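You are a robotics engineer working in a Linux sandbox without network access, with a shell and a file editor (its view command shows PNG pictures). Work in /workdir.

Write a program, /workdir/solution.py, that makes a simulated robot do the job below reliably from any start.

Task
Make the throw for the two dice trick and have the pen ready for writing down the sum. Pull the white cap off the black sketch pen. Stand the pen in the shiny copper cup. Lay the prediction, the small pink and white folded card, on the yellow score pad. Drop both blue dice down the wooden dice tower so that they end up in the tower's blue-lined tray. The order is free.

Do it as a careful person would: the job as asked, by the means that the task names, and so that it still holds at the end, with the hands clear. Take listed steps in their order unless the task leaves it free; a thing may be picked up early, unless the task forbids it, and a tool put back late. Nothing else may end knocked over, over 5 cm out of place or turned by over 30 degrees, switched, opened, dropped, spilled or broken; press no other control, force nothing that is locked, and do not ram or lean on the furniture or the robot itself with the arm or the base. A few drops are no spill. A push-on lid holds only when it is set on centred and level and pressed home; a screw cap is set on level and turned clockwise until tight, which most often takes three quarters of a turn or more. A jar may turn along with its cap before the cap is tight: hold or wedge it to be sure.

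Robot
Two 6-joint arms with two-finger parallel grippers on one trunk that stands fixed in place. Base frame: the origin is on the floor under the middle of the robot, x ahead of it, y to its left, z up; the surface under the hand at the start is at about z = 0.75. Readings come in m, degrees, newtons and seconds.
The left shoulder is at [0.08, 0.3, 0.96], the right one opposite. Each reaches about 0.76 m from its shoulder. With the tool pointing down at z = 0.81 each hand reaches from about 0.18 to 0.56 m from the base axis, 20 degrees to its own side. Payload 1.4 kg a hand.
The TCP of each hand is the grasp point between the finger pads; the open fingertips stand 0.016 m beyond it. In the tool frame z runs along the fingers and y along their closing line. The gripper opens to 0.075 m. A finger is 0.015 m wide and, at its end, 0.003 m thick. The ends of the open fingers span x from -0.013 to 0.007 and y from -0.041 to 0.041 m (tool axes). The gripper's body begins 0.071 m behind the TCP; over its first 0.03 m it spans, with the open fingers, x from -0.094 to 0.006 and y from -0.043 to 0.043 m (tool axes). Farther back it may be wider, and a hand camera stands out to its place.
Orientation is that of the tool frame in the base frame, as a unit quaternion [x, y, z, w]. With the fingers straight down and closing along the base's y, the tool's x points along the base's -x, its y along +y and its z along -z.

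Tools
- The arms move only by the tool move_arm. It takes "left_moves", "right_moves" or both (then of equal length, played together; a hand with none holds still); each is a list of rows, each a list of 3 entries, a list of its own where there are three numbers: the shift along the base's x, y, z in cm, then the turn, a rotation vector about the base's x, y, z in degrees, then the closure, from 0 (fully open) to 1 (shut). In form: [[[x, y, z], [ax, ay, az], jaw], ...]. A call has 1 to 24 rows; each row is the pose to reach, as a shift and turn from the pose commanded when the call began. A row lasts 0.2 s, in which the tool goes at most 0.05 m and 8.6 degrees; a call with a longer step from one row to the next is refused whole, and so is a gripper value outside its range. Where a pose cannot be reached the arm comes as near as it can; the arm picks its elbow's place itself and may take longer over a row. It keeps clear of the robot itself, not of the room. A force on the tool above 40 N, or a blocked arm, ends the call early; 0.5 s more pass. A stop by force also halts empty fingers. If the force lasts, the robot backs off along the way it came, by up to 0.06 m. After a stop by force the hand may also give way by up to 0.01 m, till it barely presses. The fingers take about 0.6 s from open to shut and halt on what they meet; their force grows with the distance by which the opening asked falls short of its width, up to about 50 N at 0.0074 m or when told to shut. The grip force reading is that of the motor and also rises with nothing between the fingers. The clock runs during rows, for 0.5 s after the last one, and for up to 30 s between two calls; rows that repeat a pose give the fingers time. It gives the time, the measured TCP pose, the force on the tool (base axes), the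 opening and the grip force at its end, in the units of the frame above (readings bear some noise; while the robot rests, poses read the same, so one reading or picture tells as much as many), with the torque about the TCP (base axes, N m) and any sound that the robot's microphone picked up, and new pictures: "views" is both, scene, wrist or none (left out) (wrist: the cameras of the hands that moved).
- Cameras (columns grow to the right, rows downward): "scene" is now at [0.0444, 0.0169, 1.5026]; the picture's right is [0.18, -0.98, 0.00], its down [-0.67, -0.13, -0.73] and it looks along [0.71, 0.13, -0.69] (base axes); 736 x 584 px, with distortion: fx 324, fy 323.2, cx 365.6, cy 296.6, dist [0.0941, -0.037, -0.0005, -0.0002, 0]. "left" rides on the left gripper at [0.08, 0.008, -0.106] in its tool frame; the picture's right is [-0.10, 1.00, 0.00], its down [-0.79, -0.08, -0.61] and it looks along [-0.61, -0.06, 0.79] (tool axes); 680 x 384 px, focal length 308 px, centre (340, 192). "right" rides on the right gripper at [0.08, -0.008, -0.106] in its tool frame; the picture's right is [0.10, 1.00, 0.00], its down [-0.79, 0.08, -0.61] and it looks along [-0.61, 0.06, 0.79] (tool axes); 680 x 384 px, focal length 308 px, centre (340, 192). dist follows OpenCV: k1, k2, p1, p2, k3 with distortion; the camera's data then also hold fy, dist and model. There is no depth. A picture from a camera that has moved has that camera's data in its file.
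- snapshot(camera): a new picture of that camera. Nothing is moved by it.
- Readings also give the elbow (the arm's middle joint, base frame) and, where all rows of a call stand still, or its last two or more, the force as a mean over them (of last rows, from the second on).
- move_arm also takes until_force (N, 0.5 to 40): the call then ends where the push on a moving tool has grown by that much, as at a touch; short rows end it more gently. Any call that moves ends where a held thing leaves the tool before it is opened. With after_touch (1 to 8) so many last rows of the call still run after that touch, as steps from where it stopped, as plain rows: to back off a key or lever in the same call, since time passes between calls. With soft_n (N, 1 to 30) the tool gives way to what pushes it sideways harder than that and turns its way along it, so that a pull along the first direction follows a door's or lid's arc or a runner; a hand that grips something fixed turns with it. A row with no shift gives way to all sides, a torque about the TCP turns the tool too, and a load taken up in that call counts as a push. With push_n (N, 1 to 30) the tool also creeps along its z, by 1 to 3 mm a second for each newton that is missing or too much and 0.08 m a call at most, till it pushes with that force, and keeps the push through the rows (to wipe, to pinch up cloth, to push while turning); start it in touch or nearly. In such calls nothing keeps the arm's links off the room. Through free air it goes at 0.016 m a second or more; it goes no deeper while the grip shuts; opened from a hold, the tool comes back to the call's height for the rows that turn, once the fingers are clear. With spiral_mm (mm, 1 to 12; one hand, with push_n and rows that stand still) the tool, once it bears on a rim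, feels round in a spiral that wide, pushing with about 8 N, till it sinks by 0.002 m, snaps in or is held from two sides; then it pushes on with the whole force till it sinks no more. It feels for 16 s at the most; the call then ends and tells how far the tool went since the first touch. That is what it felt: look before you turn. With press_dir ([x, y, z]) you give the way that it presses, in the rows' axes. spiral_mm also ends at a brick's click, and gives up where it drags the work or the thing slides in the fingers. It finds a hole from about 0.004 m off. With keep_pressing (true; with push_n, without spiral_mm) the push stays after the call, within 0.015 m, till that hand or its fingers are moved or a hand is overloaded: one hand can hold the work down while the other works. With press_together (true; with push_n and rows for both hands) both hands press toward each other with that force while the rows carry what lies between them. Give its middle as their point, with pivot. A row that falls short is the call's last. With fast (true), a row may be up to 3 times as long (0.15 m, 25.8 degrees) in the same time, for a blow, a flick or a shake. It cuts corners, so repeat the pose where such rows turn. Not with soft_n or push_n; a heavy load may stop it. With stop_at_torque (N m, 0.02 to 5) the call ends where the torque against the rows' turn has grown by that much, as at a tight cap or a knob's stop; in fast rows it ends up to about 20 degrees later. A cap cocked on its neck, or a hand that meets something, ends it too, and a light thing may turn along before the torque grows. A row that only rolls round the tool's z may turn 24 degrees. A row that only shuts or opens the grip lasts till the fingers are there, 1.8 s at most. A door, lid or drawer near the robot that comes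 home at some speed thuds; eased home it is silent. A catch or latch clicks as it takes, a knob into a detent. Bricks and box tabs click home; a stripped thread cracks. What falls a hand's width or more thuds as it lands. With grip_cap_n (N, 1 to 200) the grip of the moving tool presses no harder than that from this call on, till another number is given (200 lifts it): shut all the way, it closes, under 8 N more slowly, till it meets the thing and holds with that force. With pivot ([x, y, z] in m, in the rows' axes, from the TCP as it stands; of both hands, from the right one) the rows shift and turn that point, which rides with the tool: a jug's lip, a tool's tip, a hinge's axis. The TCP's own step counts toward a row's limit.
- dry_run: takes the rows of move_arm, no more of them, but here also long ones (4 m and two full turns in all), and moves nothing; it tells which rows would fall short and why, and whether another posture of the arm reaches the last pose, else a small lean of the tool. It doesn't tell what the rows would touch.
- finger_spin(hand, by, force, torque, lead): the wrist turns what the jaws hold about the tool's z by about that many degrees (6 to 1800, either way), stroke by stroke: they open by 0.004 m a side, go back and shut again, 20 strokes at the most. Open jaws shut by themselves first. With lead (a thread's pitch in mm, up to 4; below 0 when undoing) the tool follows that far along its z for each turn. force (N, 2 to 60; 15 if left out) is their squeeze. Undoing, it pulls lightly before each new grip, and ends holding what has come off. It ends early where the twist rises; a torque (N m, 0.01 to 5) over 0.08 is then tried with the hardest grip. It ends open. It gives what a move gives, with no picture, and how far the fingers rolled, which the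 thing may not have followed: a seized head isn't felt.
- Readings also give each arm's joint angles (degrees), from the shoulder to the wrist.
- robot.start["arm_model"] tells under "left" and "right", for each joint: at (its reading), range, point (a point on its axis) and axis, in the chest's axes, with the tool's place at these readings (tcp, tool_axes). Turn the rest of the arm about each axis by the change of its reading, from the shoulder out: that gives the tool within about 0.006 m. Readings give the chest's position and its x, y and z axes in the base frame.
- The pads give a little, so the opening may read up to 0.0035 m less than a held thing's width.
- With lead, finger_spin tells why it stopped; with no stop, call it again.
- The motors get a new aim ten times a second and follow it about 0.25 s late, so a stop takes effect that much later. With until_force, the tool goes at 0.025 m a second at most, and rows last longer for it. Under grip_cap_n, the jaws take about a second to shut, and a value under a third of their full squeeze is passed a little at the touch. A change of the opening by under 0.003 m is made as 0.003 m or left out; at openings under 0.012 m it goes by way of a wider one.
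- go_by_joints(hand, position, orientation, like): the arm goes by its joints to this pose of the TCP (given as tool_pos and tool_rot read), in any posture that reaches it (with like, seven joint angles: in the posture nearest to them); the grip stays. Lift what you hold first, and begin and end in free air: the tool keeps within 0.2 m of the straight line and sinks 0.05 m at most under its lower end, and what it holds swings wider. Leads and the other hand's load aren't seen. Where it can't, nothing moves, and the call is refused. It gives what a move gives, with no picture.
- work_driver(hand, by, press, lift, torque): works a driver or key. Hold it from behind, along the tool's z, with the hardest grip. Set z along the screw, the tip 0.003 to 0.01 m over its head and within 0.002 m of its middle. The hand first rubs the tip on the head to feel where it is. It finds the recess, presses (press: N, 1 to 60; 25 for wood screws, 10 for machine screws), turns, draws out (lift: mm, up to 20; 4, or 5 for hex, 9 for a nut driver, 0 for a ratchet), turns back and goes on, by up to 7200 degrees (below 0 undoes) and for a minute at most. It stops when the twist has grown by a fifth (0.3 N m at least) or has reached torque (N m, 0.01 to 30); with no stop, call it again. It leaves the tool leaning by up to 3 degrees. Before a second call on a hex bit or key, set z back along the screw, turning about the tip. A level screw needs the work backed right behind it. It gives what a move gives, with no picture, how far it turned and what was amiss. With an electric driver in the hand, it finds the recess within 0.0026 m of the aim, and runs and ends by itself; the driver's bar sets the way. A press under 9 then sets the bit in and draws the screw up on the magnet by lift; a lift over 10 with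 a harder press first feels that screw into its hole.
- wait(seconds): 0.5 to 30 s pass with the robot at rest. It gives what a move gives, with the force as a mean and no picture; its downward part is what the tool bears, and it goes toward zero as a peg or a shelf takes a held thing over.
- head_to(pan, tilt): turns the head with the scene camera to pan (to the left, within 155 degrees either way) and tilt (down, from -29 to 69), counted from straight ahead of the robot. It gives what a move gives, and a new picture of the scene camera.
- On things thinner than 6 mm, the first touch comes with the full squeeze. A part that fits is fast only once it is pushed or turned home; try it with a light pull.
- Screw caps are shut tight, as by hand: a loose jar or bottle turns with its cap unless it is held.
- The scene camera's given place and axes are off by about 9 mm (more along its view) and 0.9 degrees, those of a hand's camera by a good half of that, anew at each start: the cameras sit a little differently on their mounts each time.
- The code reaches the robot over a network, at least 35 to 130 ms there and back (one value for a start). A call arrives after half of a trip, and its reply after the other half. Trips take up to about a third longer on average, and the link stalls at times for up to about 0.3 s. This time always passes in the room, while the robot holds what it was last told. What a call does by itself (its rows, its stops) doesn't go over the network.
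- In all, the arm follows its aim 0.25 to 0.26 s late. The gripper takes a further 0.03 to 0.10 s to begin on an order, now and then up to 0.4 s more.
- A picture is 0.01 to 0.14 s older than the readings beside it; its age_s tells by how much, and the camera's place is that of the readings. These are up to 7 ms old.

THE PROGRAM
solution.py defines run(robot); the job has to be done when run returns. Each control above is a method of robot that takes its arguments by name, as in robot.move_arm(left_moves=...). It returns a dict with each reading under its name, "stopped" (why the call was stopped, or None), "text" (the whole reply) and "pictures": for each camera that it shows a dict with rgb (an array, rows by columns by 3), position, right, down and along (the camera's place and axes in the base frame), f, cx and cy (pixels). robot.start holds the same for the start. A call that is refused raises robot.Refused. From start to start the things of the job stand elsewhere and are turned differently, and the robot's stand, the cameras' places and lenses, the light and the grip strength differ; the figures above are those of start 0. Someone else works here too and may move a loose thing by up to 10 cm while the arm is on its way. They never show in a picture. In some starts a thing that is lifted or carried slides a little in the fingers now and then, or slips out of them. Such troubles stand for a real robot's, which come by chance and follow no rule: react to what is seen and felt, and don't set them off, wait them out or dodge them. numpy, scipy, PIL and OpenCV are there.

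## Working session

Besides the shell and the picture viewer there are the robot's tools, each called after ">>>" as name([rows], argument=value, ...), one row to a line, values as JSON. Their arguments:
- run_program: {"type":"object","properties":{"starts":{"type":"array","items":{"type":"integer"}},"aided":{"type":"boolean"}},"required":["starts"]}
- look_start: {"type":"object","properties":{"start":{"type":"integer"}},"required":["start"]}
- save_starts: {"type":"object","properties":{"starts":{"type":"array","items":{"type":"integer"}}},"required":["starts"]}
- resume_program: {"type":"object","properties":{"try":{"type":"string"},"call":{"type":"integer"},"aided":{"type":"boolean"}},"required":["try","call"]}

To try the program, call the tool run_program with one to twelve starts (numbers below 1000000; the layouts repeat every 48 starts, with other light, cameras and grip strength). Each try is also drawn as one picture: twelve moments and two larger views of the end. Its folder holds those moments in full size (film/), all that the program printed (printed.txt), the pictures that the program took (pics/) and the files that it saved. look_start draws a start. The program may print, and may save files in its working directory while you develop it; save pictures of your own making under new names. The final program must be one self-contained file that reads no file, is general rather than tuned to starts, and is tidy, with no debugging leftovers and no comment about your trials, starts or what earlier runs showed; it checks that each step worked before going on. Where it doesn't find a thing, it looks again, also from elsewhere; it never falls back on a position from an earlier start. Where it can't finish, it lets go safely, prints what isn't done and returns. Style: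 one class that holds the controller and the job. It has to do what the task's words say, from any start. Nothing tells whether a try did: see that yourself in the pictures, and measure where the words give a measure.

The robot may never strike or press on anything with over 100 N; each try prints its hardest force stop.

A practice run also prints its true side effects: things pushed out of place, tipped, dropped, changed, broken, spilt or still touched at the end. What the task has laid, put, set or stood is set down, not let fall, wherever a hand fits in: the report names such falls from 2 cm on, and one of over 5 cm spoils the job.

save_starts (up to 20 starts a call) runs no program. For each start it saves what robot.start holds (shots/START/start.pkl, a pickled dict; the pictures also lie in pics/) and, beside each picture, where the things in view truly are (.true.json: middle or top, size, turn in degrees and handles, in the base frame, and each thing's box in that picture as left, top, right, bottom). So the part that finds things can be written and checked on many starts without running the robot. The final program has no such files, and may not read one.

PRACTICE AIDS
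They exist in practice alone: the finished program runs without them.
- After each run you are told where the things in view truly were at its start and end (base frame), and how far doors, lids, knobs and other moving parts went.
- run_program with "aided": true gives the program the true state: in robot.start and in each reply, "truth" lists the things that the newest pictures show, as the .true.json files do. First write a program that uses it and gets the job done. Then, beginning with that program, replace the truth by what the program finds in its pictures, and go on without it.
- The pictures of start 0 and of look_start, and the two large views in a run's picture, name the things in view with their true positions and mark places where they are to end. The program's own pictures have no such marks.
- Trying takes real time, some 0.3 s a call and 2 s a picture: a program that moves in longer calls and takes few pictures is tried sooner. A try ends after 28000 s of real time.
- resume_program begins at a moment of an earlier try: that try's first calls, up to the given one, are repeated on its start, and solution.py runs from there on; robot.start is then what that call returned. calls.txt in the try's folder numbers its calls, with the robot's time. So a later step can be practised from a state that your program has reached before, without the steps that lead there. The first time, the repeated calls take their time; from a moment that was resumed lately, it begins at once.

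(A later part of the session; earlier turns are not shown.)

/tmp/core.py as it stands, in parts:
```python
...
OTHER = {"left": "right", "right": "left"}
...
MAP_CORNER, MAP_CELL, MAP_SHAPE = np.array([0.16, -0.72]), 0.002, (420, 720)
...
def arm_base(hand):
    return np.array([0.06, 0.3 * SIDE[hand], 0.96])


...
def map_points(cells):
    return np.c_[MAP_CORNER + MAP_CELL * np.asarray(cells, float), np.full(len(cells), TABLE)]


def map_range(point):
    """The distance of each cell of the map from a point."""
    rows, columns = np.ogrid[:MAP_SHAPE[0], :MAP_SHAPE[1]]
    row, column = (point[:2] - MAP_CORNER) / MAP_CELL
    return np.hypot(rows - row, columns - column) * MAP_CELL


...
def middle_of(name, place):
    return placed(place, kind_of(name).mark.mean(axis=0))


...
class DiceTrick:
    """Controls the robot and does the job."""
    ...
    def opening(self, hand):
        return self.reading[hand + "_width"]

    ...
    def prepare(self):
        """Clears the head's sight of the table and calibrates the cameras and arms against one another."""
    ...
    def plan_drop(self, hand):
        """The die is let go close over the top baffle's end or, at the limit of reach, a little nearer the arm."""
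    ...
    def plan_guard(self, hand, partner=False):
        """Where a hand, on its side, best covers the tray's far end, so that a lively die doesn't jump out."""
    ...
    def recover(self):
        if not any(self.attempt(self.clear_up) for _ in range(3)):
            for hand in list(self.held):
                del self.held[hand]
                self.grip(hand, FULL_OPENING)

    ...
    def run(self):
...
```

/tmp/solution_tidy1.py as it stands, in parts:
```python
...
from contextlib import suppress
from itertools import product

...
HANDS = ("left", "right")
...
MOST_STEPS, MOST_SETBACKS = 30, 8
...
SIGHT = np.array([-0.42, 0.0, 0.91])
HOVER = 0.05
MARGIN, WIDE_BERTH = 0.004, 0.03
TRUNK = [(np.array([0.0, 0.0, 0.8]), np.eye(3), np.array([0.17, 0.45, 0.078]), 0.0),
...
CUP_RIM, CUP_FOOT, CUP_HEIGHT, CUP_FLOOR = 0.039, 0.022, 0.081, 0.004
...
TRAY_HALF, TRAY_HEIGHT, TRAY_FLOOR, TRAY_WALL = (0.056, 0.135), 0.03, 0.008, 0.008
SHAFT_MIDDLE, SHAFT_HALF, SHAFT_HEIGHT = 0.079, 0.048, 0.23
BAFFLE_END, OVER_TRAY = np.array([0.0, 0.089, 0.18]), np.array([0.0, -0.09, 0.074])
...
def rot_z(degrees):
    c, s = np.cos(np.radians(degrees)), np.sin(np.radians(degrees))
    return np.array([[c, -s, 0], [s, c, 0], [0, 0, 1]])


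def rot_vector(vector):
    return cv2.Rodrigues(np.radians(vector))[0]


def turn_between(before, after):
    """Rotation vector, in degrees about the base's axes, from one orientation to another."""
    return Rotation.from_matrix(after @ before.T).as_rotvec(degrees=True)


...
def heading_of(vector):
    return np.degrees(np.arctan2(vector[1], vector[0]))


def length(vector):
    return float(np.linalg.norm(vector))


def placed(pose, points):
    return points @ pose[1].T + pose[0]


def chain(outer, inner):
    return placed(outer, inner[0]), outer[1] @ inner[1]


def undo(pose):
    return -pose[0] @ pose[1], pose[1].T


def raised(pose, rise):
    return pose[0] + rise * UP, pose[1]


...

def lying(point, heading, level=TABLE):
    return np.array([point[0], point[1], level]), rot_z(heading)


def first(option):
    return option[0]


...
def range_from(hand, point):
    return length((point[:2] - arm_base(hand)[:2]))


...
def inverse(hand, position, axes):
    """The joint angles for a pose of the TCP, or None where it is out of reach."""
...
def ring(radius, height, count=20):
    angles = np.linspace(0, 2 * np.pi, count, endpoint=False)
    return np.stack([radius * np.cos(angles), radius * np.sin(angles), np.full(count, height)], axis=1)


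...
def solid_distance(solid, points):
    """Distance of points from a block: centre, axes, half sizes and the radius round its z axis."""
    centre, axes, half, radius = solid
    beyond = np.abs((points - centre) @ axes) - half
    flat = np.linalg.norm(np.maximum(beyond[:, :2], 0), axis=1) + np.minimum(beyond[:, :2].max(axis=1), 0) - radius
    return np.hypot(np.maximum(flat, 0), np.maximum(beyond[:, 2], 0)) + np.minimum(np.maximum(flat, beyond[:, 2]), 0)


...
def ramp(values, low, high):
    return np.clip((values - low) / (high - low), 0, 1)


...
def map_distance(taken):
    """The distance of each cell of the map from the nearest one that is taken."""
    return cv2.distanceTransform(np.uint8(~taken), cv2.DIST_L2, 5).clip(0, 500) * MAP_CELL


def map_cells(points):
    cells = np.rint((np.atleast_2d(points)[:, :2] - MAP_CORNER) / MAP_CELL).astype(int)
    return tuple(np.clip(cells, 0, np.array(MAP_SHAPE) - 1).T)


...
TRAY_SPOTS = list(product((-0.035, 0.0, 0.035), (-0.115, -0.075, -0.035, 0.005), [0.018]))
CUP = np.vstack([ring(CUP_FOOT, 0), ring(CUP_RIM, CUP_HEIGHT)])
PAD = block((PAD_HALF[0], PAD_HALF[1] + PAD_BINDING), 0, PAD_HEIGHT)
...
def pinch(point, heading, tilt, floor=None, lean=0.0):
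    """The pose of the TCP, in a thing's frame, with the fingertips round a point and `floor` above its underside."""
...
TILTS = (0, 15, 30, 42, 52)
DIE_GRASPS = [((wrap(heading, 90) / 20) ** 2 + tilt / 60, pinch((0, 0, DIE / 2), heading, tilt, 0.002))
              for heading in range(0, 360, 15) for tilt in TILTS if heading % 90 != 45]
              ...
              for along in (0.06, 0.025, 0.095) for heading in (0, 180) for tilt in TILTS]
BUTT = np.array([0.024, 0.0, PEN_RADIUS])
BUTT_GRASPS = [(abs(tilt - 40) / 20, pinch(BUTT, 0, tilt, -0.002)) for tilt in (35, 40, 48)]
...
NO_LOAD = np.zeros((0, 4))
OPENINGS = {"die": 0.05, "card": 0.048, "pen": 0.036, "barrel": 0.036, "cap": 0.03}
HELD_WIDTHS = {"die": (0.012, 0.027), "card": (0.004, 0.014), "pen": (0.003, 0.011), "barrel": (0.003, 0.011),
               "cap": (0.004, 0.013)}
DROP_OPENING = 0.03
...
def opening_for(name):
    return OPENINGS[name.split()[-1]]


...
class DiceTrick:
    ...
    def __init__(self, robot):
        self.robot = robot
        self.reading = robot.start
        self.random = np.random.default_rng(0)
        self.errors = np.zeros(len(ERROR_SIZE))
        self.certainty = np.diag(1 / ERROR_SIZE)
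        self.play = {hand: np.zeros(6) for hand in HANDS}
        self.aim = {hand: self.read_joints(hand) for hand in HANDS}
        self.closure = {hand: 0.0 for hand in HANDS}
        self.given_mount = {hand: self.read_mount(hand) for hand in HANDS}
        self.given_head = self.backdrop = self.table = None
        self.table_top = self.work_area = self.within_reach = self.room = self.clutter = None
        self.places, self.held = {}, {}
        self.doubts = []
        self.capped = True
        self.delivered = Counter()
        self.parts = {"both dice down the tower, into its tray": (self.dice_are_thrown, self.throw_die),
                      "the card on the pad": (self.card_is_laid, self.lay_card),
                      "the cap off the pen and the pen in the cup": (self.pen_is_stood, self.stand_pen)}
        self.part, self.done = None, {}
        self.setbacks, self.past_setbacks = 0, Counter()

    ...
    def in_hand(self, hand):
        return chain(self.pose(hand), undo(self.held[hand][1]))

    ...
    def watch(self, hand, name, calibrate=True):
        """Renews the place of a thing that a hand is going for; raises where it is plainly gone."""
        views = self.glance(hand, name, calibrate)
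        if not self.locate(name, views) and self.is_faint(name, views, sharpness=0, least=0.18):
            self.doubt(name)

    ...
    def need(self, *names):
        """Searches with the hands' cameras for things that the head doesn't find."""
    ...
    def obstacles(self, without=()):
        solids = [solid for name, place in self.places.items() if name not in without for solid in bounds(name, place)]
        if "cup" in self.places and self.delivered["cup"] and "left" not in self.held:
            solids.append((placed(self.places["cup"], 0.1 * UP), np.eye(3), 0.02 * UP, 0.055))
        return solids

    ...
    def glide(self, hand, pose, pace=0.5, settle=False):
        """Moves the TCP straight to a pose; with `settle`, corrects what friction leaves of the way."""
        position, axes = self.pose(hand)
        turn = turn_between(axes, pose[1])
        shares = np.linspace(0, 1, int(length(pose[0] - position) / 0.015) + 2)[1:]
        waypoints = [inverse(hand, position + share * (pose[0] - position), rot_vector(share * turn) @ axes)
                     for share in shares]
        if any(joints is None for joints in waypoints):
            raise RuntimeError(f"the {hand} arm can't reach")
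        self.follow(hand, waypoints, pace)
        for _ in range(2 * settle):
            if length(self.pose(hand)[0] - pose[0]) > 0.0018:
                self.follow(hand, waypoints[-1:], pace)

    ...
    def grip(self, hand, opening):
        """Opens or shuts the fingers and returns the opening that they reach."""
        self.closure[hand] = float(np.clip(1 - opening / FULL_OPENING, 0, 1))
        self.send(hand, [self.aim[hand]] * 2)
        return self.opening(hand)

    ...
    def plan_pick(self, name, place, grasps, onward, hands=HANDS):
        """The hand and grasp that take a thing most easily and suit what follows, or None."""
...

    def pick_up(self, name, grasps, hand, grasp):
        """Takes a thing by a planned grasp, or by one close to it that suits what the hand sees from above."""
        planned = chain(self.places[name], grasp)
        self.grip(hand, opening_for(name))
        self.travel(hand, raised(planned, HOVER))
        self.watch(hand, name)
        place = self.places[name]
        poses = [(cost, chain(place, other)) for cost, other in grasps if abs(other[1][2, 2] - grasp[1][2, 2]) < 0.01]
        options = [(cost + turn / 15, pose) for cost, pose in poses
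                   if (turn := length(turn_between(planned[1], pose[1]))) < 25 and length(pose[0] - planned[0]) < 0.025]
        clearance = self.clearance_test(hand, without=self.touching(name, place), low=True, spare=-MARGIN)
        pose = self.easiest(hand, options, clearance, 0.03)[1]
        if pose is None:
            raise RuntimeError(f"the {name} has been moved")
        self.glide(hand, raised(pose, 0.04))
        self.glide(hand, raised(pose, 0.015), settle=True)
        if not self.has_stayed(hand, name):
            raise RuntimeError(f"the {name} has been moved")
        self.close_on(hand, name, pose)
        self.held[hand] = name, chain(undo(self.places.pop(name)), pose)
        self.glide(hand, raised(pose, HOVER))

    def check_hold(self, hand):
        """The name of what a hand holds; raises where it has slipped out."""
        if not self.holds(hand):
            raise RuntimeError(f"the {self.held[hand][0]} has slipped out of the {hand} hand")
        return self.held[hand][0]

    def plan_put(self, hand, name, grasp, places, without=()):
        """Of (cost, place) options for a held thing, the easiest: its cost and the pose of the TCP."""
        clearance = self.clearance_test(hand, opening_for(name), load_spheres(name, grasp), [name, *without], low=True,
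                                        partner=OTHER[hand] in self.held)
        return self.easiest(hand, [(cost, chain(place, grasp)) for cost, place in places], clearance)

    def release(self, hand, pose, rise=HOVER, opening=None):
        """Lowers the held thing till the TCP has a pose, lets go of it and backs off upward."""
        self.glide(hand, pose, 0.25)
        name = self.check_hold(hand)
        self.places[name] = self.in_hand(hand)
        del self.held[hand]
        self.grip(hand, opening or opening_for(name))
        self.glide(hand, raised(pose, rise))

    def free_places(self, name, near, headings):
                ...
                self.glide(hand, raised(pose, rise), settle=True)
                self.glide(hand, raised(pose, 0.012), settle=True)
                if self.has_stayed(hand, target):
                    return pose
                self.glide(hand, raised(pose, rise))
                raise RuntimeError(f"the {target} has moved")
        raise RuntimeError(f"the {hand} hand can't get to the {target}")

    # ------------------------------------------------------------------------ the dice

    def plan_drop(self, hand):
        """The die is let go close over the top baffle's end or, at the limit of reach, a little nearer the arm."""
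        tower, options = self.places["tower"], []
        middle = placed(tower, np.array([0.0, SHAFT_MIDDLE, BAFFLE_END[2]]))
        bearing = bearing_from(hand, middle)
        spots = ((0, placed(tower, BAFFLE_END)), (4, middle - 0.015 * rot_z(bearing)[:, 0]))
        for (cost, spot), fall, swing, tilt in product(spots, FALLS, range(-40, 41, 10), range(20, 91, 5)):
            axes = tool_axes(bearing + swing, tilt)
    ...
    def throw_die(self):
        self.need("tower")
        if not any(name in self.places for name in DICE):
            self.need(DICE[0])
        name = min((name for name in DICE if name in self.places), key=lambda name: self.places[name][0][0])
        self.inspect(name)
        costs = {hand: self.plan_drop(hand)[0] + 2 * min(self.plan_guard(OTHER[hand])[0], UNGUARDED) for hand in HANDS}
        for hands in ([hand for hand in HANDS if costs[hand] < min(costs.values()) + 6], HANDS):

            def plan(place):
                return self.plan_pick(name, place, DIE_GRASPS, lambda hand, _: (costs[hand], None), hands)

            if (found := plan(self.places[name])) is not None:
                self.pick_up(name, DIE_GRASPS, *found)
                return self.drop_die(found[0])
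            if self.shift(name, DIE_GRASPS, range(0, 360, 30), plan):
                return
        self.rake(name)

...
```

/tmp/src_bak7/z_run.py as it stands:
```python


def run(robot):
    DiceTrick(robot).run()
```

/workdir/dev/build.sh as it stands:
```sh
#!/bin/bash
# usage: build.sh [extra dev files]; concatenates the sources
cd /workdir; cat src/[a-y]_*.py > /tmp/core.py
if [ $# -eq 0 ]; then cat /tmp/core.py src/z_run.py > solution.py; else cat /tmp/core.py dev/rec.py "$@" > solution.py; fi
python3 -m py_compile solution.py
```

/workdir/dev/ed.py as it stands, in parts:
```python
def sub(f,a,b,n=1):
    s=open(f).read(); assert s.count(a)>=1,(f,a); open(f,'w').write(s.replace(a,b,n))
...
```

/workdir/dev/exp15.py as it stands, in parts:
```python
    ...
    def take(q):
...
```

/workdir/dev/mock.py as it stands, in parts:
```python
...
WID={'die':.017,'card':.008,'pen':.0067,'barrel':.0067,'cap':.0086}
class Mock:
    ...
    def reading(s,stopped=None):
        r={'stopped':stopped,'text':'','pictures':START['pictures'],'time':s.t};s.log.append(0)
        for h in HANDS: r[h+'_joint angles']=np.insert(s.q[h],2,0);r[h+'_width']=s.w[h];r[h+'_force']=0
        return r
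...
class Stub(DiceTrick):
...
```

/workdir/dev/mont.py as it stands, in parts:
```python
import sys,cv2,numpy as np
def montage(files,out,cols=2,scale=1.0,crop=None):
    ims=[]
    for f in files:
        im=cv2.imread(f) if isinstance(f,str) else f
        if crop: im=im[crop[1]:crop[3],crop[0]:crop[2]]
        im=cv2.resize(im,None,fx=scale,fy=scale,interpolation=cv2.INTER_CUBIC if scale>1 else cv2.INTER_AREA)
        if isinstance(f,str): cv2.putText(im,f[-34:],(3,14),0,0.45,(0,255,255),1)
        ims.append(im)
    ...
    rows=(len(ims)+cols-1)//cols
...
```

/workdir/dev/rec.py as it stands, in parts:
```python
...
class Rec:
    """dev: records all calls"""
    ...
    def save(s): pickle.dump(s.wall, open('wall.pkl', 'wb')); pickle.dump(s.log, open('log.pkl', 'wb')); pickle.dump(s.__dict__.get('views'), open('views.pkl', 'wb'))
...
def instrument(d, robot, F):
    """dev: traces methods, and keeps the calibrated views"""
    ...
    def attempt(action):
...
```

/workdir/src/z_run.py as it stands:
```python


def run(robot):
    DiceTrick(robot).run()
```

```bash
cd /workdir; cat dev/ed.py; cat dev/exp8.py; cat dev/rec.py; cat dev/mock.py; cat dev/sum.sh
```

```text
def sub(f,a,b,n=1):
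    s=open(f).read(); assert s.count(a)>=1,(f,a); open(f,'w').write(s.replace(a,b,n))
def swap(f,a,b,new):
    s=open(f).read();i=s.index(a);j=s.index(b,i+1) if b else len(s);open(f,'w').write(s[:i]+new+s[j:])
A,B,C,D,E,F,G=['/workdir/src/'+x for x in 'a_head.py b_geom.py c_vision.py d_things.py e_core.py f_motion.py g_skills.py'.split()]
def run(robot):
    robot = Rec(robot); LOGF = open('dev.txt', 'w')
    d = DiceTrick(robot); instrument(d, robot, LOGF)
    try:
        d.run()
        LOGF.write('FINAL LOOKS\n')
        for n, p, t in (('tower', TRAY_SPOTS, d.dice_in_tray), ('pad', [PAD_HEIGHT*UP], d.share_covered), ('cup', [CUP_HEIGHT*UP], d.standing_likeness)):
            d.confirm(n, p, None, lambda v: v is not None and t(v))
        for h in HANDS: d.park(h)
    except Exception:
        LOGF.write(traceback.format_exc()); print(traceback.format_exc()[-300:])
    finally:
        robot.save(); LOGF.close()


import pickle, sys, time, json, traceback
np.set_printoptions(precision=4, suppress=True, linewidth=200)
class Rec:
    """dev: records all calls"""
    def __init__(s, robot):
        s._r = robot; s.wall = []; s.start = robot.start; s.Refused = robot.Refused; s.log = [('start', {}, robot.start)]
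    def __getattr__(s, n):
        f = getattr(s._r, n)
        def g(**k):
            t0 = time.time()
            try: r = f(**k)
            except s._r.Refused as e:
                s.log.append((n, k, {'refused': str(e)})); raise
            s.log.append((n, k, r)); s.wall.append((t0, time.time())); return r
        return g
    def save(s): pickle.dump(s.wall, open('wall.pkl', 'wb')); pickle.dump(s.log, open('log.pkl', 'wb')); pickle.dump(s.__dict__.get('views'), open('views.pkl', 'wb'))
def start_no():
    import os
    return int(os.getcwd().split('start')[-1].split('_')[0])
def instrument(d, robot, F):
    """dev: traces methods, and keeps the calibrated views"""
    import functools
    depth = [0]; robot.views = []
    def short(x):
        if isinstance(x, dict) and 'lens' in x: return f"view{x.get('call')}" + ''
        if isinstance(x, tuple) and len(x) == 2 and isinstance(x[1], np.ndarray) and x[1].shape == (3, 3):
            z = x[1][:, 2]
            return f"{(x[0]*1e3).round().astype(int).tolist()}" + (f"h{heading_of(x[1][:, 0]):.0f}" if z[2] > .99 else f"h{heading_of(x[1][:, 1])-90:.0f}t{np.degrees(np.arccos(np.clip(-z[2], -1, 1))):.0f}")
        if isinstance(x, (list, tuple)): return '[' + ','.join(map(short, x)) + ']' if len(x) < 4 else f'[{len(x)}]'
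        if isinstance(x, np.ndarray): return str(x.round(3).tolist())
        if isinstance(x, float): return f'{x:.4g}'
        return '' if callable(x) or isinstance(x, range) else str(x)
    def wrapm(n):
        f = getattr(d, n)
        @functools.wraps(f)
        def g(*a, **k):
            c0 = len(robot.log); t0 = time.process_time(); depth[0] += 1
            if n in BIG: F.write(' '*depth[0] + f"> {n} {' '.join(map(short, a))} #{c0}\n")
            try: r = f(*a, **k)
            finally: depth[0] -= 1
            ex = ''
            if n in ('hand_view', 'look_ahead') and r:
                r['call'] = len(robot.log)-1 if d.reading is not robot.start else 0
                robot.views.append(dict(call=r['call'], cam=a[0] if a else 'scene', at=r['at'], axes=r['axes'], valid=np.packbits(r['valid'] > 0), places=dict(d.places), held=dict(d.held), poses={h: d.pose(h) for h in HANDS}))
                if n == 'look_ahead': return r
                ex = f"play {d.play[a[0]].round(1).tolist()}"
            if n == 'locate': ex = (short(d.places[a[0]]) if a[0] in d.places else '-') + (f" q={likeness(a[0], d.places[a[0]], d.without_others(a[0], a[1])):.2f}" if a[0] in d.places and a[1] else '')
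            if n in ('glide', 'travel'): ex = f"err {((d.pose(a[0])[0]-a[1][0])*1e3).round(1).tolist()} F {d.reading[a[0]+'_force']}"
            if n not in BIG: F.write(' '*depth[0] + f" {n} {' '.join(map(short, a))} -> {short(r) if r is not None else ''} {ex} #{len(robot.log)-1} {time.process_time()-t0:.1f}s\n"); F.flush()
            return r
        setattr(d, n, g)
    BIG = [n for n in 'survey inspect pick_up close_on release set_down shift bring_to rake drop_die throw_die lay_card stand_pen pull_cap hold_out come_over take_from_right clear_up need find_pen'.split() if hasattr(d, n)]
    att = d.attempt
    def attempt(action):
        def g():
            try: action()
            except Exception as e: F.write(f'TROUBLE {e} #{len(robot.log)-1}\n'); raise
        return att(g)
    d.attempt = attempt
    for n in BIG + [n for n in 'hand_view look_ahead locate glide travel grip plan_pick plan_guard plan_drop plan_meeting dice_in_tray refit_held share_covered standing_likeness'.split() if hasattr(d, n)]: wrapm(n)
    d.parts = {k: tuple(getattr(d, f.__name__) for f in v) for k, v in d.parts.items()}
"""usage: mock.py seed0 seed1 [mode] ; kinematic mock with stubbed vision. mode: m=moves, s=slips, v=verbose"""
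exec(open('/workdir/dev/t_find.py').read().split("if __name__")[0])
exec(open('/workdir/dev/rec.py').read())
import io,contextlib
START=pickle.load(open('/workdir/shots/1/start.pkl','rb'))
WID={'die':.017,'card':.008,'pen':.0067,'barrel':.0067,'cap':.0086}
class Mock:
    class Refused(Exception): pass
    def __init__(s,layout,rng,mode):
        s.start=START;s.rng=rng;s.mode=mode;s.t=0;s.log=[0];s.hits=Counter();s.notes=[]
        s.q={h:np.delete(np.array(START[h+'_joint angles'],float),2) for h in HANDS};s.cmd={h:forward(h,s.q[h]) for h in HANDS}
        s.w={h:.075 for h in HANDS};s.P={k:tplaces(layout,k)[0] for k in('tower','cup','pad','pen','card')}
        s.P['a die'],s.P['b die']=tplaces(layout,'die');s.H={};s.got=Counter();s.moves=2*('m' in mode);s.slips=1*('s' in mode)
    def reading(s,stopped=None):
        r={'stopped':stopped,'text':'','pictures':START['pictures'],'time':s.t};s.log.append(0)
        for h in HANDS: r[h+'_joint angles']=np.insert(s.q[h],2,0);r[h+'_width']=s.w[h];r[h+'_force']=0
        return r
    def wait(s,seconds): s.t+=seconds;return s.reading()
    def land(s,h):
        n,g=s.H.pop(h);p=chain(forward(h,s.q[h]),undo(g))
        if any(m==n for m,_ in s.H.values()): return
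        m=middle_of(n,p);k=n.split()[-1]
        if k=='die' and m[2]>.955 and abs(placed(undo(s.P['tower']),m)[:2]-[0,SHAFT_MIDDLE]).max()<.035: s.got['tower']+=1
        elif k=='card' and length((m-s.P['pad'][0])[:2])<.04: s.got['pad']+=1
        elif k=='barrel' and p[1][2,0]>.8 and length((m-s.P['cup'][0])[:2])<.03: s.got['cup']+=1
        else:
            if p[0][2]>.77: s.notes.append(f'fall {n} {p[0][2]-.75:.2f}')
            hd=heading_of(p[1][:,0]);q=lying(m-rot_z(hd)@kind_of(n).mark.mean(0),hd);s.P[n]=q
            if p[0][2]>.79: s.displace(n,.03,.1)
    def displace(s,n,a,b):
        for _ in range(200):
            old=s.P[n];m=middle_of(n,old)+s.rng.uniform(a,b)*rot_z(s.rng.uniform(0,360))[:,0];hd=heading_of(old[1][:,0])+s.rng.uniform(-35,35)
            q=lying(m-rot_z(hd)@kind_of(n).mark.mean(0),hd);pts=np.vstack(body_of(n,q)+[middle_of(n,q)[None]])
            if .3<m[0] and range_from(hands_by_range(m)[0],m)<.72 and abs(m[1])<.47 and all(solid_distance(so,pts).min()>.015 for o in s.P if o!=n for so in bounds(o,s.P[o])):
                s.P[n]=q;s.notes.append(f'moved {n} {m[:2].round(2)}');return
    def move_arm(s,left_moves=None,right_moves=None,views=None):
        h='left' if left_moves else 'right';rows=left_moves or right_moves;p0,a0=s.cmd[h];assert 0<len(rows)<=24
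        prev=s.cmd[h];s.t+=.5
        for sh,tu,j in rows:
            c=(p0+np.array(sh)/100,rot_vector(np.array(tu,float))@a0);s.t+=.2
            if length(c[0]-prev[0])>.05 or length(turn_between(prev[1],c[1]))>8.6: raise s.Refused('step')
            prev=s.cmd[h]=c;aim=inverse(h,*c)
            if aim is None: s.hits['unreach']+=1;continue
            before=forward(h,s.q[h]);s.q[h]=np.clip(s.q[h],aim-JOINT_FRICTION,aim+JOINT_FRICTION);pose=forward(h,s.q[h])
            tip=placed(pose,PINCH);want=.075*(1-j)
            if want>.02 and h in s.H: s.land(h)
            if j==1 and s.w[h]>.02:
                held={n:chain(forward(o,s.q[o]),undo(g)) for o,(n,g) in s.H.items()}
                for n,p in {**s.P,**held}.items():
                    if n.split()[-1] in WID and min(solid_distance(so,tip[None])[0] for so in bounds(n,p))<.006:
                        s.P.pop(n,None);g=chain(undo(p),pose)
                        if n=='pen' and n in held: s.H['right']=('barrel',s.H['right'][1]);n,g='cap',chain(undo(CAP_SEAT),g)
                        s.H[h]=(n,g);break
            s.w[h]=WID[s.H[h][0].split()[-1]] if h in s.H else want
            sp=arm_spheres(h,s.q[h],hand_spheres(s.w[h],s.d.mount(h)));o=HANDS[h=='left']
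            for n,p in list(s.P.items()):
                gap=min((solid_distance(so,sp[:,:3])-sp[:,3]).min() for so in bounds(n,p))
                if n.endswith('die') and j==1 and h not in s.H and gap<.004: s.P[n]=(p[0]+(pose[0]-before[0])*[1,1,0],p[1])
                elif gap<-.002 and not(n=='card' and s.w[h]>.02): s.hits[f"{n}#{len(s.log)}"]+=1
                if s.moves and n!='tower' and length(tip-middle_of(n,p))<.09 and pose[0][2]<before[0][2]-.003 and s.rng.random()<.05 and length((tip-middle_of(n,p))[:2])<.06: s.moves-=1;s.displace(n,.07,.1)
            so=arm_spheres(o,s.q[o],hand_spheres(s.w[o],s.d.mount(o)))
            if (cdist(sp[:,:3],so[:,:3])-sp[:,3:]-so[:,3]).min()<0: s.hits['partner']+=1
            if (sp[:,2]-sp[:,3]).min()<.742: s.hits['table']+=1
            if s.slips and h in s.H and pose[0][2]>.79 and s.rng.random()<.008: s.slips-=1;s.land(h);s.w[h]=0;return s.reading('left the tool')
        return s.reading()
class Stub(DiceTrick):
    def prepare(s):
        s.robot.d=s
        for h in HANDS: s.drive(h,[solve(h,np.array([0.27,0.3*SIDE[h],0.93]),tool_axes(0)),PARKED])
        s.clutter=np.zeros(MAP_SHAPE,bool);s.room=None
    def look(s,h,calibrate=True): s.send(h,[s.aim[h]]*2);return {}
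    def look_ahead(s): return {}
    def truth(s,n):
        P=s.robot.P
        if n in DICE:
            c=[p for k,p in P.items() if k.endswith('die') and not any(o in DICE and o!=n and length(q[0]-p[0])<.012 for o,q in s.places.items())]
            return min(c,key=lambda p:length(p[0]-s.places[n][0]) if n in s.places else 0,default=None)
        return P.get(n) or (P.get('pen') if n=='barrel' else None)
    def without_others(s,n,v): return []
    def locate(s,n,views,turns=0):
        p=s.truth(n)
        if p is not None: s.places[n]=(p[0]+s.robot.rng.normal(0,.0007,3)*[1,1,0],p[1])
        return p is not None
    def is_faint(s,n,v,sharpness,least): return True
    def anchor(s,h): s.aim[h]=s.read_joints(h);s.robot.cmd[h]=forward(h,s.aim[h])
    def survey(s):
        for h in HANDS: s.park(h)
        s.places={}
        for n in("tower","cup","pad",*DICE,*(["pen"] if s.capped else ["barrel","cap"]),"card"): s.locate(n,[])
        taken=np.zeros(MAP_SHAPE,bool);P=map_points(np.argwhere(~taken))+0.001*UP
        for so in s.obstacles(): taken|=(solid_distance(so,P)<0.002).reshape(MAP_SHAPE)
        taken|=((P[:,0]<.27)|(P[:,0]>.85)|(abs(P[:,1])>.5)).reshape(MAP_SHAPE);s.room=map_distance(taken);return {}
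    def dice_in_tray(s,v): return [UP*0.01*i for i in range(min(2,s.robot.got["tower"]))]
    def share_covered(s,v): return s.robot.got['pad']
    def standing_likeness(s,v): return s.robot.got['cup']
    def refit_held(s,*a,**k): return 0
def fit_place(n,v,m,h): return 0,M.P.get('pen') or lying(m,0)
def likeness(*a): return float('pen' in M.P)
if __name__=='__main__':
  mode=(sys.argv+[''])[3]
  for seed in range(int(sys.argv[1]),int(sys.argv[2])):
    M=Mock(seed%20,np.random.default_rng(seed),mode);d=Stub(M);out=io.StringIO()
    if 'v' in mode: instrument(d,M,sys.stdout)
    with contextlib.redirect_stdout(out): d.run()
    ok=[M.got[k] for k in('tower','pad','cup')]==[2,1,1];S=Counter(l[9:] for l in out.getvalue().splitlines() if l.startswith('Setb'))
    if not ok or M.hits or 'q' not in mode: print(seed,'ok' if ok else 'FAIL',f'{M.t:.0f}s',dict(M.hits) or '',dict(S) or '',*M.notes,flush=True)
#!/bin/bash
# usage: sum.sh NNN ; one line of events for each start of a batch
for r in /workdir/runs/$1_*; do echo -n "${r##*start}: "; awk '/FINAL LOOKS/{exit} /> drop_die/{on=1;printf "drop %s ",$3} /> survey/{on=0} on&&/plan_guard/{split($4,a,",");printf "g%s; ",substr(a[1],2)} /> shift|> rake/{printf "%s %s; ",$2,$3} /TROUBLE/{printf "%s; ",$0} /count_dice/{c=c $4} /standing_l/{s=s " " $4} END{print "| counts " c " | stand" s}' $r/dev.txt | cut -c1-600; done
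```

```bash
cd /workdir; ls shots | sort -n | tr '\n' ' '; grep -n "def tplaces" -A14 dev/t_find.py; cat > /tmp/e1.py <<'E'
exec(open('/workdir/dev/ed.py').read())
sub(A,'HOVER = 0.05\n','HOVER, SKIM = 0.05, 0.01\n')
sub(B,'def lying(point','''def between(start, end, count):
    """Poses in even steps on the straight way from one pose to another, without the first."""
    turn = turn_between(start[1], end[1])
    return [(start[0] + share * (end[0] - start[0]), rot_vector(share * turn) @ start[1])
            for share in np.linspace(0, 1, count + 1)[1:]]


def lying(point''')
sub(F,'''        position, axes = self.pose(hand)
        turn = turn_between(axes, pose[1])
        shares = np.linspace(0, 1, int(length(pose[0] - position) / 0.015) + 2)[1:]
        waypoints = [inverse(hand, position + share * (pose[0] - position), rot_vector(share * turn) @ axes)
                     for share in shares]
''','''        start = self.pose(hand)
        waypoints = [inverse(hand, *step) for step in between(start, pose, int(length(pose[0] - start[0]) / 0.015) + 1)]
''')
sub(D,'CUP = np.vstack([ring(CUP_FOOT','''FOOTPRINT = np.array(list(product(np.linspace(-1, 1, 5), np.linspace(-1, 1, 10), [0]))) * [*TRAY_HALF, 0]
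STRAYS = np.array(list(product((-0.13, 0.0, 0.13), (-0.15, -0.22, -0.3), [0.0])))
CUP = np.vstack([ring(CUP_FOOT''')
sub(D,'BUTT = np.array(','''RIM_GRASPS = [(tilt / 60 + abs(wall) / 45, chain(lying((0, SHAFT_MIDDLE), wall, SHAFT_HEIGHT),
                                                 pinch((0, 0.003 - SHAFT_HALF, 0), heading, tilt, -0.022)))
              for wall in (0, 90, -90) for heading in (0, 180) for tilt in TILTS]
BUTT = np.array(''')
sub(D,'"cap": 0.03}','"cap": 0.03, "tower": 0.04}')
sub(D,'"cap": (0.004, 0.013)}','"cap": (0.004, 0.013), "tower": (0.002, 0.013)}')
sub(E,'''        self.capped = True
''','''        self.capped, self.tower_home = True, None
''')
sub(E,'''                      "the card on the pad"''','''                      "the tower in its place": (self.tower_is_home, self.put_tower_back),
                      "the card on the pad"''')
sub(G,'''    def pick_up(self, name, grasps, hand, grasp):
        """Takes a thing by a planned grasp, or by one close to it that suits what the hand sees from above."""
''','''    def take(self, name, grasps, hand, grasp):
        """Grips a thing by a planned grasp, or by one close to it that suits what the hand sees; returns its pose."""
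''')
sub(G,'''        self.held[hand] = name, chain(undo(self.places.pop(name)), pose)
        self.glide(hand, raised(pose, HOVER))
''','''        self.held[hand] = name, chain(undo(self.places.pop(name)), pose)
        return pose

    def pick_up(self, name, grasps, hand, grasp):
        self.glide(hand, raised(self.take(name, grasps, hand, grasp), HOVER))
''')
sub(G,'''    def release(self, hand, pose, rise=HOVER, opening=None):
        """Lowers the held thing till the TCP has a pose, lets go of it and backs off upward."""
        self.glide(hand, pose, 0.25)
        name = self.check_hold(hand)
        self.places[name] = self.in_hand(hand)
        del self.held[hand]
        self.grip(hand, opening or opening_for(name))
        self.glide(hand, raised(pose, rise))
''','''    def let_go(self, hand, pose, rise=HOVER, opening=None):
        """Lets go of the held thing and backs off upward from a pose."""
        name = self.held[hand][0]
        self.places[name] = self.in_hand(hand)
        del self.held[hand]
        self.grip(hand, opening or opening_for(name))
        self.glide(hand, raised(pose, rise))

    def release(self, hand, pose, rise=HOVER, opening=None):
        """Lowers the held thing till the TCP has a pose and lets go of it there."""
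        self.glide(hand, pose, 0.25)
        self.check_hold(hand)
        self.let_go(hand, pose, rise, opening)
''')
sub(G,'''    # ------------------------------------------------------------------------ the dice
''','''    # ------------------------------------------------------------------------ the tower

    def slide_tower(self, places):
        """Slides the tower, by its rim, to the easiest of (cost, place) options; tells whether a hand can."""
        plan = self.plan_pick("tower", self.places["tower"], RIM_GRASPS,
                              lambda hand, grasp: self.plan_put(hand, "tower", grasp, places))
        if plan is None:
            return False
        hand, grasp = plan
        goal = self.plan_put(hand, "tower", grasp, places)[1]
        start = self.take("tower", RIM_GRASPS, hand, grasp)
        self.tower_home = self.tower_home or self.in_hand(hand)
        try:
            for pose in (raised(start, SKIM), raised(goal, SKIM), goal):
                self.glide(hand, pose, 0.25)
        finally:
            self.let_go(hand, self.pose(hand))
        self.watch(hand, "tower")
        return True

    def risk_of_loss(self, tower):
        """Grows with the share of stray dice that are out of reach, and as the guarding hand has to stretch."""
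        lost = 1 - self.within_reach[map_cells(placed(tower, STRAYS))].mean()
        posts = placed(tower, np.array([BAFFLE_END, OVER_TRAY]))
        stretch = min(max(range_from(hand, post) for hand in HANDS) for post in posts)
        return (lost + 0.05) * (1 + 1.5 * ramp(stretch, 0.72, 0.79))

    def suits_tower(self, place):
        """Tells whether the tower's way to a place is free, and the dice can still be taken with it there."""
        home = self.places["tower"]
        way = np.vstack([placed(step, FOOTPRINT) for step in between(home, place, 3)])
        gaps = [solid_distance(solid, way) for solid in self.obstacles(["tower"])]
        if np.min([*gaps, map_distance(self.clutter | ~self.table_top)[map_cells(way)]]) < 0.025:
            return False
        self.places["tower"] = place
        suits = all(self.plan_pick(name, self.places[name], DIE_GRASPS, lambda *_: (0.0, None))
                    for name in DICE if name in self.places)
        self.places["tower"] = home
        return suits

    def bring_tower_near(self):
        """Slides the tower to where a die that jumps out is much less likely to be lost; tells whether it did."""
        home, options = self.places["tower"], []
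        for x, y, turn in product(np.linspace(-0.21, 0.06, 10), np.linspace(-0.09, 0.15, 9), (-30, -15, 0, 15, 30)):
            place = home[0] + [x, y, 0], rot_z(turn) @ home[1]
            cost = self.risk_of_loss(place) + np.hypot(x, y) + abs(turn) / 600
            if cost < self.risk_of_loss(home) - 0.1:
                options.append((20 * cost, place))
        places = list(islice((option for option in sorted(options, key=first) if self.suits_tower(option[1])), 8))
        return bool(places) and self.slide_tower(places)

    def tower_is_home(self, _):
        if self.tower_home is None or "tower" not in self.places:
            return self.tower_home is None
        shift, turn = chain(undo(self.tower_home), self.places["tower"])
        return length(shift[:2]) < 0.025 and abs(heading_of(turn[:, 0])) < 15

    def put_tower_back(self):
        self.need("tower")
        if not self.slide_tower([(0.0, self.tower_home)]):
            raise RuntimeError("no hand can put the tower back")

    # ------------------------------------------------------------------------ the dice
''')
sub(G,'''            self.need(DICE[0])
''','''            self.need(DICE[0])
        if self.tower_home is None and self.setbacks < MOST_SETBACKS // 2 and self.bring_tower_near():
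            return
''')
sub(A,'from itertools import product','from itertools import islice, product')
E
python3 /tmp/e1.py; dev/build.sh; awk 'length>120' src/*.py; cp /tmp/solution_tidy1.py solution.py
```

```text
0 1 2 3 4 5 6 7 8 9 10 11 12 13 14 15 16 17 18 19 48 49 50 51 52 53 54 55 56 57 58 59 60 61 62 63 64 65 66 67 96 97 98 99 100 101 102 103 104 105 106 107 108 109 110 111 112 113 114 115 144 145 146 147 148 149 150 151 152 153 154 155 156 157 158 159 160 161 162 163 4:def tplaces(s,k):
5-    out=[]
6-    for t in truth(s)[NAMES[k]]:
7-        p=lying(t['centre'],t['yaw'])
8-        if k=='pen': p=lying(t['centre'],t['yaw']+180);p=(placed(p,np.array([-0.064,0,0])),p[1])
9-        out.append(p)
10-    return out
11-def err(s,k,p):
12-    t=min(tplaces(s,k),key=lambda t:length(middle_of(k,t)-middle_of(k,p)));e=(middle_of(k,p)-middle_of(k,t))[:2]*1e3
13-    return f'({e[0]:.0f},{e[1]:.0f},{wrap(heading_of(p[1][:,0])-heading_of(t[1][:,0]),KINDS[k].period or 1):.0f})' if length(e)<40 else f'@{p[0][0]:.2f},{p[0][1]:.2f}'
14-REG=(np.minimum(map_range(arm_base('left')),map_range(arm_base('right')))<0.8)
15-def masked(v,places,name,table):
16-    valid=v['valid']*paint(np.zeros_like(v['valid']),v,[table],1)
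17-    for n,p in places.items():
18-        if n not in(name,'pad') and name not in('tower',): paint(valid,v,body_of(n,p),0,5)
```

>>> save_starts(starts=[20,21,22,23,24,25,26,27,28,29,30,31,32,33,34,35,36,37,38,39])

```text
shots/20: start.pkl, pics/000_scene.true.json, pics/000_right.true.json, pics/000_left.true.json
shots/21: start.pkl, pics/000_scene.true.json, pics/000_right.true.json, pics/000_left.true.json
shots/22: start.pkl, pics/000_scene.true.json, pics/000_right.true.json, pics/000_left.true.json
shots/23: start.pkl, pics/000_scene.true.json, pics/000_right.true.json, pics/000_left.true.json
shots/24: start.pkl, pics/000_scene.true.json, pics/000_right.true.json, pics/000_left.true.json
shots/25: start.pkl, pics/000_scene.true.json, pics/000_right.true.json, pics/000_left.true.json
shots/26: start.pkl, pics/000_scene.true.json, pics/000_right.true.json, pics/000_left.true.json
shots/27: start.pkl, pics/000_scene.true.json, pics/000_right.true.json, pics/000_left.true.json
shots/28: start.pkl, pics/000_scene.true.json, pics/000_right.true.json, pics/000_left.true.json
shots/29: start.pkl, pics/000_scene.true.json, pics/000_right.true.json, pics/000_left.true.json
shots/30: start.pkl, pics/000_scene.true.json, pics/000_right.true.json, pics/000_left.true.json
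shots/31: start.pkl, pics/000_scene.true.json, pics/000_right.true.json, pics/000_left.true.json
shots/32: start.pkl, pics/000_scene.true.json, pics/000_right.true.json, pics/000_left.true.json
shots/33: start.pkl, pics/000_scene.true.json, pics/000_right.true.json, pics/000_left.true.json
shots/34: start.pkl, pics/000_scene.true.json, pics/000_right.true.json, pics/000_left.true.json
shots/35: start.pkl, pics/000_scene.true.json, pics/000_right.true.json, pics/000_left.true.json
shots/36: start.pkl, pics/000_scene.true.json, pics/000_right.true.json, pics/000_left.true.json
shots/37: start.pkl, pics/000_scene.true.json, pics/000_right.true.json, pics/000_left.true.json
shots/38: start.pkl, pics/000_scene.true.json, pics/000_right.true.json, pics/000_left.true.json
shots/39: start.pkl, pics/000_scene.true.json, pics/000_right.true.json, pics/000_left.true.json
```

>>> save_starts(starts=[40,41,42,43,44])

```text
shots/40: start.pkl, pics/000_scene.true.json, pics/000_right.true.json, pics/000_left.true.json
shots/41: start.pkl, pics/000_scene.true.json, pics/000_right.true.json, pics/000_left.true.json
shots/42: start.pkl, pics/000_scene.true.json, pics/000_right.true.json, pics/000_left.true.json
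shots/43: start.pkl, pics/000_scene.true.json, pics/000_right.true.json, pics/000_left.true.json
shots/44: start.pkl, pics/000_scene.true.json, pics/000_right.true.json, pics/000_left.true.json
```

```bash
cd /workdir; sed -n 1,3p dev/t_find.py; grep -n "def truth" -A14 dev/*.py | head -30; grep -n "^NAMES" dev/*.py
```

```text
exec(open('/workdir/dev/load.py').read())
import time
NAMES={'die':'blue die','cup':'conjuring cup','pad':'score pad','card':'folded card','pen':'black sketch pen','tower':'dice tower','cap':'pen cap'}
dev/mock.py:73:    def truth(s,n):
dev/mock.py-74-        P=s.robot.P
dev/mock.py-75-        if n in DICE:
dev/mock.py-76-            c=[p for k,p in P.items() if k.endswith('die') and not any(o in DICE and o!=n and length(q[0]-p[0])<.012 for o,q in s.places.items())]
dev/mock.py-77-            return min(c,key=lambda p:length(p[0]-s.places[n][0]) if n in s.places else 0,default=None)
dev/mock.py-78-        return P.get(n) or (P.get('pen') if n=='barrel' else None)
dev/mock.py-79-    def without_others(s,n,v): return []
dev/mock.py-80-    def locate(s,n,views,turns=0):
dev/mock.py-81-        p=s.truth(n)
dev/mock.py-82-        if p is not None: s.places[n]=(p[0]+s.robot.rng.normal(0,.0007,3)*[1,1,0],p[1])
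dev/mock.py-83-        return p is not None
dev/mock.py-84-    def is_faint(s,n,v,sharpness,least): return True
dev/mock.py-85-    def anchor(s,h): s.aim[h]=s.read_joints(h);s.robot.cmd[h]=forward(h,s.aim[h])
dev/mock.py-86-    def survey(s):
dev/mock.py-87-        for h in HANDS: s.park(h)
--
dev/util.py:15:def truth(s,cams=('scene','left','right')):
dev/util.py-16-    th={}
dev/util.py-17-    for k in [x for x in SH if x%48==s%48]:
dev/util.py-18-      for c in cams:
dev/util.py-19-        for t in json.load(open(f'/workdir/shots/{k}/pics/000_{c}.true.json'))['things']:
dev/util.py-20-            t=dict(t);t.pop('box',None);th.setdefault((t['name'],tuple(t.get('centre',t.get('top')))),t)
dev/util.py-21-    out={}
dev/util.py-22-    for (n,_),t in th.items(): out.setdefault(n,[]).append(t)
dev/util.py-23-    return out
dev/util.py-24-def boxes(s,c): return json.load(open(f'/workdir/shots/{s}/pics/000_{c}.true.json'))['things']
dev/t_find.py:3:NAMES={'die':'blue die','cup':'conjuring cup','pad':'score pad','card':'folded card','pen':'black sketch pen','tower':'dice tower','cap':'pen cap'}
```

```bash
cd /workdir; grep -n "^SH" dev/util.py; cat > dev/t_move.py <<'E'
import sys
ARG=sys.argv[1:];sys.argv=['x','0','0']; exec(open('/workdir/dev/mock.py').read().split("if __name__=='__main__':\n  mode")[0])
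WID['tower']=.005
tp0=tplaces
def tplaces(s,k):
    try: r=tp0(s,k)
    except KeyError: r=[]
    if k=='die': r=(r+[lying((.69,-.05),10)])[:2]
    if k=='tower' and not r: x,y,a=pickle.load(open('/tmp/towers.pkl','rb'))[s];r=[lying((x/1e3,y/1e3),a)]
    return r or [lying({'card':(.5,.45),'pad':(.68,.3),'cup':(.4,.42),'pen':(.4,.03)}[k],90)]
class Stub2(Stub):
    def survey(s):
        Stub.survey(s);P=map_points(np.argwhere(np.ones(MAP_SHAPE)));x0=s.robot.x0
        s.table_top=((P[:,0]>x0)&(P[:,0]<x0+.68)).reshape(MAP_SHAPE)
        s.within_reach=s.table_top&(np.minimum(*(map_range(arm_base(h)) for h in HANDS))<.72);return {}
def make(lay,seed=0,mode=''):
    M=Mock(lay,np.random.default_rng(seed),mode);M.x0=middle_of('pen',M.P['pen'])[0]-.11;d=Stub2(M);d.parts={k:v for k,v in d.parts.items() if 'tower' in k};return M,d
def sh(T): return f"({T[0][0]*1e3:.0f},{T[0][1]*1e3:.0f},{heading_of(T[1][:,0]):.0f})"
if __name__=='__main__':
  for lay in eval(ARG[0]):
    M,d=make(lay);T0=M.P['tower'];log=[];dd=d.drop_die;t0=time.process_time()
    def drop(h): log.append(f"{sh(M.P['tower'])} r{d.risk_of_loss(M.P['tower']):.2f} {h[0]}{d.plan_drop(h)[0]:.0f}/{d.plan_guard(OTHER[h])[0]:.0f}");dd(h)
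    d.drop_die=drop;st=d.take
    def take(n,g,h,gr):
        if n=='tower': log.append(f"grasp {h[0]} {(gr[0]*1e3).round()[:2]} t{np.degrees(np.arccos(-gr[1][2,2])):.0f}")
        return st(n,g,h,gr)
    d.take=take;out=io.StringIO()
    with contextlib.redirect_stdout(out): d.run()
    S=Counter(l[9:] for l in out.getvalue().splitlines() if l.startswith('Setb'))
    print(lay,sh(T0),f"r{d.risk_of_loss(T0):.2f}",M.got['tower'],f"off {length(M.P['tower'][0]-T0[0])*1e3:.0f}",'|',' ; '.join(dict.fromkeys(l for l in log))[:150],dict(M.hits) or '',dict(S) or '',f'{time.process_time()-t0:.0f}s',flush=True)
E
(python3 dev/t_move.py "[44,1,23,38,21,31,32,41,11,39]" > /tmp/a.txt 2>&1 &  python3 dev/t_move.py "[12,29,40,8,2,42,25,33,13,30]" > /tmp/b.txt 2>&1; wait); cat /tmp/a.txt /tmp/b.txt
```

```text
13:SH=sorted(int(x) for x in os.listdir('/workdir/shots'))
44 (638,-314,126) r1.79 2 off 1 | (638,-314,126) r1.79 r2/inf ; grasp r [ 7. 34.] t52 ; (490,-315,156) r0.05 r2/3   81s
1 (677,-336,23) r1.51 2 off 1 | grasp r [-7. 34.] t52 ; (527,-334,8) r0.05 l8/2   53s
23 (712,-231,103) r2.61 2 off 2 | grasp r [45. 86.] t52 ; (501,-233,133) r0.16 r2/2   23s
38 (653,-367,165) r0.96 2 off 1 | grasp r [ 7. 34.] t52 ; (562,-307,-180) r0.05 r2/4   23s
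21 (667,-310,169) r1.24 2 off 2 | grasp r [ 7. 34.] t52 ; (636,-312,-161) r0.09 r2/8 ; (636,-312,-161) r0.09 r2/7   21s
31 (641,-325,69) r2.03 2 off 2 | grasp r [-45.  83.] t30 ; (460,-325,84) r0.05 r1/inf   27s
32 (691,-302,-10) r0.96 2 off 0 | (691,-302,-10) r0.96 r4/inf   12s
41 (631,-338,46) r1.45 2 off 4 | grasp r [-7. 34.] t52 ; (512,-335,16) r0.16 l7/2   25s
11 (543,-385,133) r0.68 2 off 1 | grasp r [ 4. 34.] t30 ; (482,-325,148) r0.05 r2/5   23s
39 (690,-258,19) r1.19 2 off 2 | grasp r [-7. 34.] t52 ; (630,-255,-11) r0.08 l11/2   37s
12 (467,-302,-60) r0.43 2 off 2 | grasp r [-7. 34.] t52 ; (527,-303,-30) r0.06 l8/3 {'tower#2': 1}  31s
29 (691,-284,-17) r0.96 2 off 0 | (691,-284,-17) r0.96 r5/inf   15s
40 (503,-132,-104) r0.49 2 off 2 | grasp r [ 7. 34.] t52 ; (562,-191,-119) r0.16 r2/2   27s
8 (672,-285,-179) r0.92 2 off 1 | grasp r [ 7. 34.] t52 ; (641,-255,-164) r0.06 r2/5   21s
2 (617,-331,26) r0.88 2 off 3 | grasp r [-6. 34.] t42 ; (587,-298,-4) r0.07 l10/2   21s
42 (575,-265,44) r0.38 2 off 4 | grasp r [-6. 34.] t42 ; (545,-262,14) r0.05 l7/2   27s
25 (638,-293,6) r0.71 2 off 0 | grasp r [-7. 34.] t52 ; (547,-292,6) r0.05 l7/2   33s
33 (603,-317,-56) r0.40 2 off 1 | grasp r [-45.  72.] t52 ; (602,-318,-41) r0.12 r2/inf   17s
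13 (615,-374,-155) r0.12 2 off 0 | (615,-374,-155) r0.12 r2/10   23s
30 (667,-298,-150) r0.10 2 off 0 | (667,-298,-150) r0.10 r4/8   14s
```

```bash
cd /workdir; sed -i "s/'survey inspect pick_up close_on/'survey slide_tower bring_tower_near put_tower_back let_go inspect pick_up close_on/" dev/rec.py; cat > dev/exp18.py <<'E'
def run(robot):
    robot = Rec(robot); LOGF = open('dev.txt', 'w')
    d = DiceTrick(robot); instrument(d, robot, LOGF)
    def tw(tag, r=None):
        r = r or robot.snapshot(camera='scene')
        t = [t for t in r.get('truth', []) if t['name'] == 'dice tower']
        LOGF.write(f"TRUE {tag} {[{k: v for k, v in x.items() if k in ('centre', 'yaw', 'tilt')} for x in t]} w {d.opening('right')} F {d.reading['right_force']}\n")
    gl = d.glide
    def glide(hand, pose, *a, **k):
        if d.held.get(hand, [''])[0] == 'tower': tw('before')
        gl(hand, pose, *a, **k)
        if d.held.get(hand, [''])[0] == 'tower': tw('after'); robot.snapshot(camera=hand)
    d.glide = glide
    try:
        d.prepare(); d.survey(); tw('start')
        for i in range(2):
            d.tower_home = None
            if not d.attempt(d.bring_tower_near): d.recover()
            d.survey(); tw('near')
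            if d.tower_home is None: break
            if not d.attempt(d.put_tower_back): d.recover()
            d.survey(); tw(f'back {d.tower_is_home(0)}')
    except Exception:
        LOGF.write(traceback.format_exc()); print(traceback.format_exc()[-300:])
    finally:
        robot.save(); LOGF.close()
E
dev/build.sh dev/exp18.py
```

```text
(no output)
```

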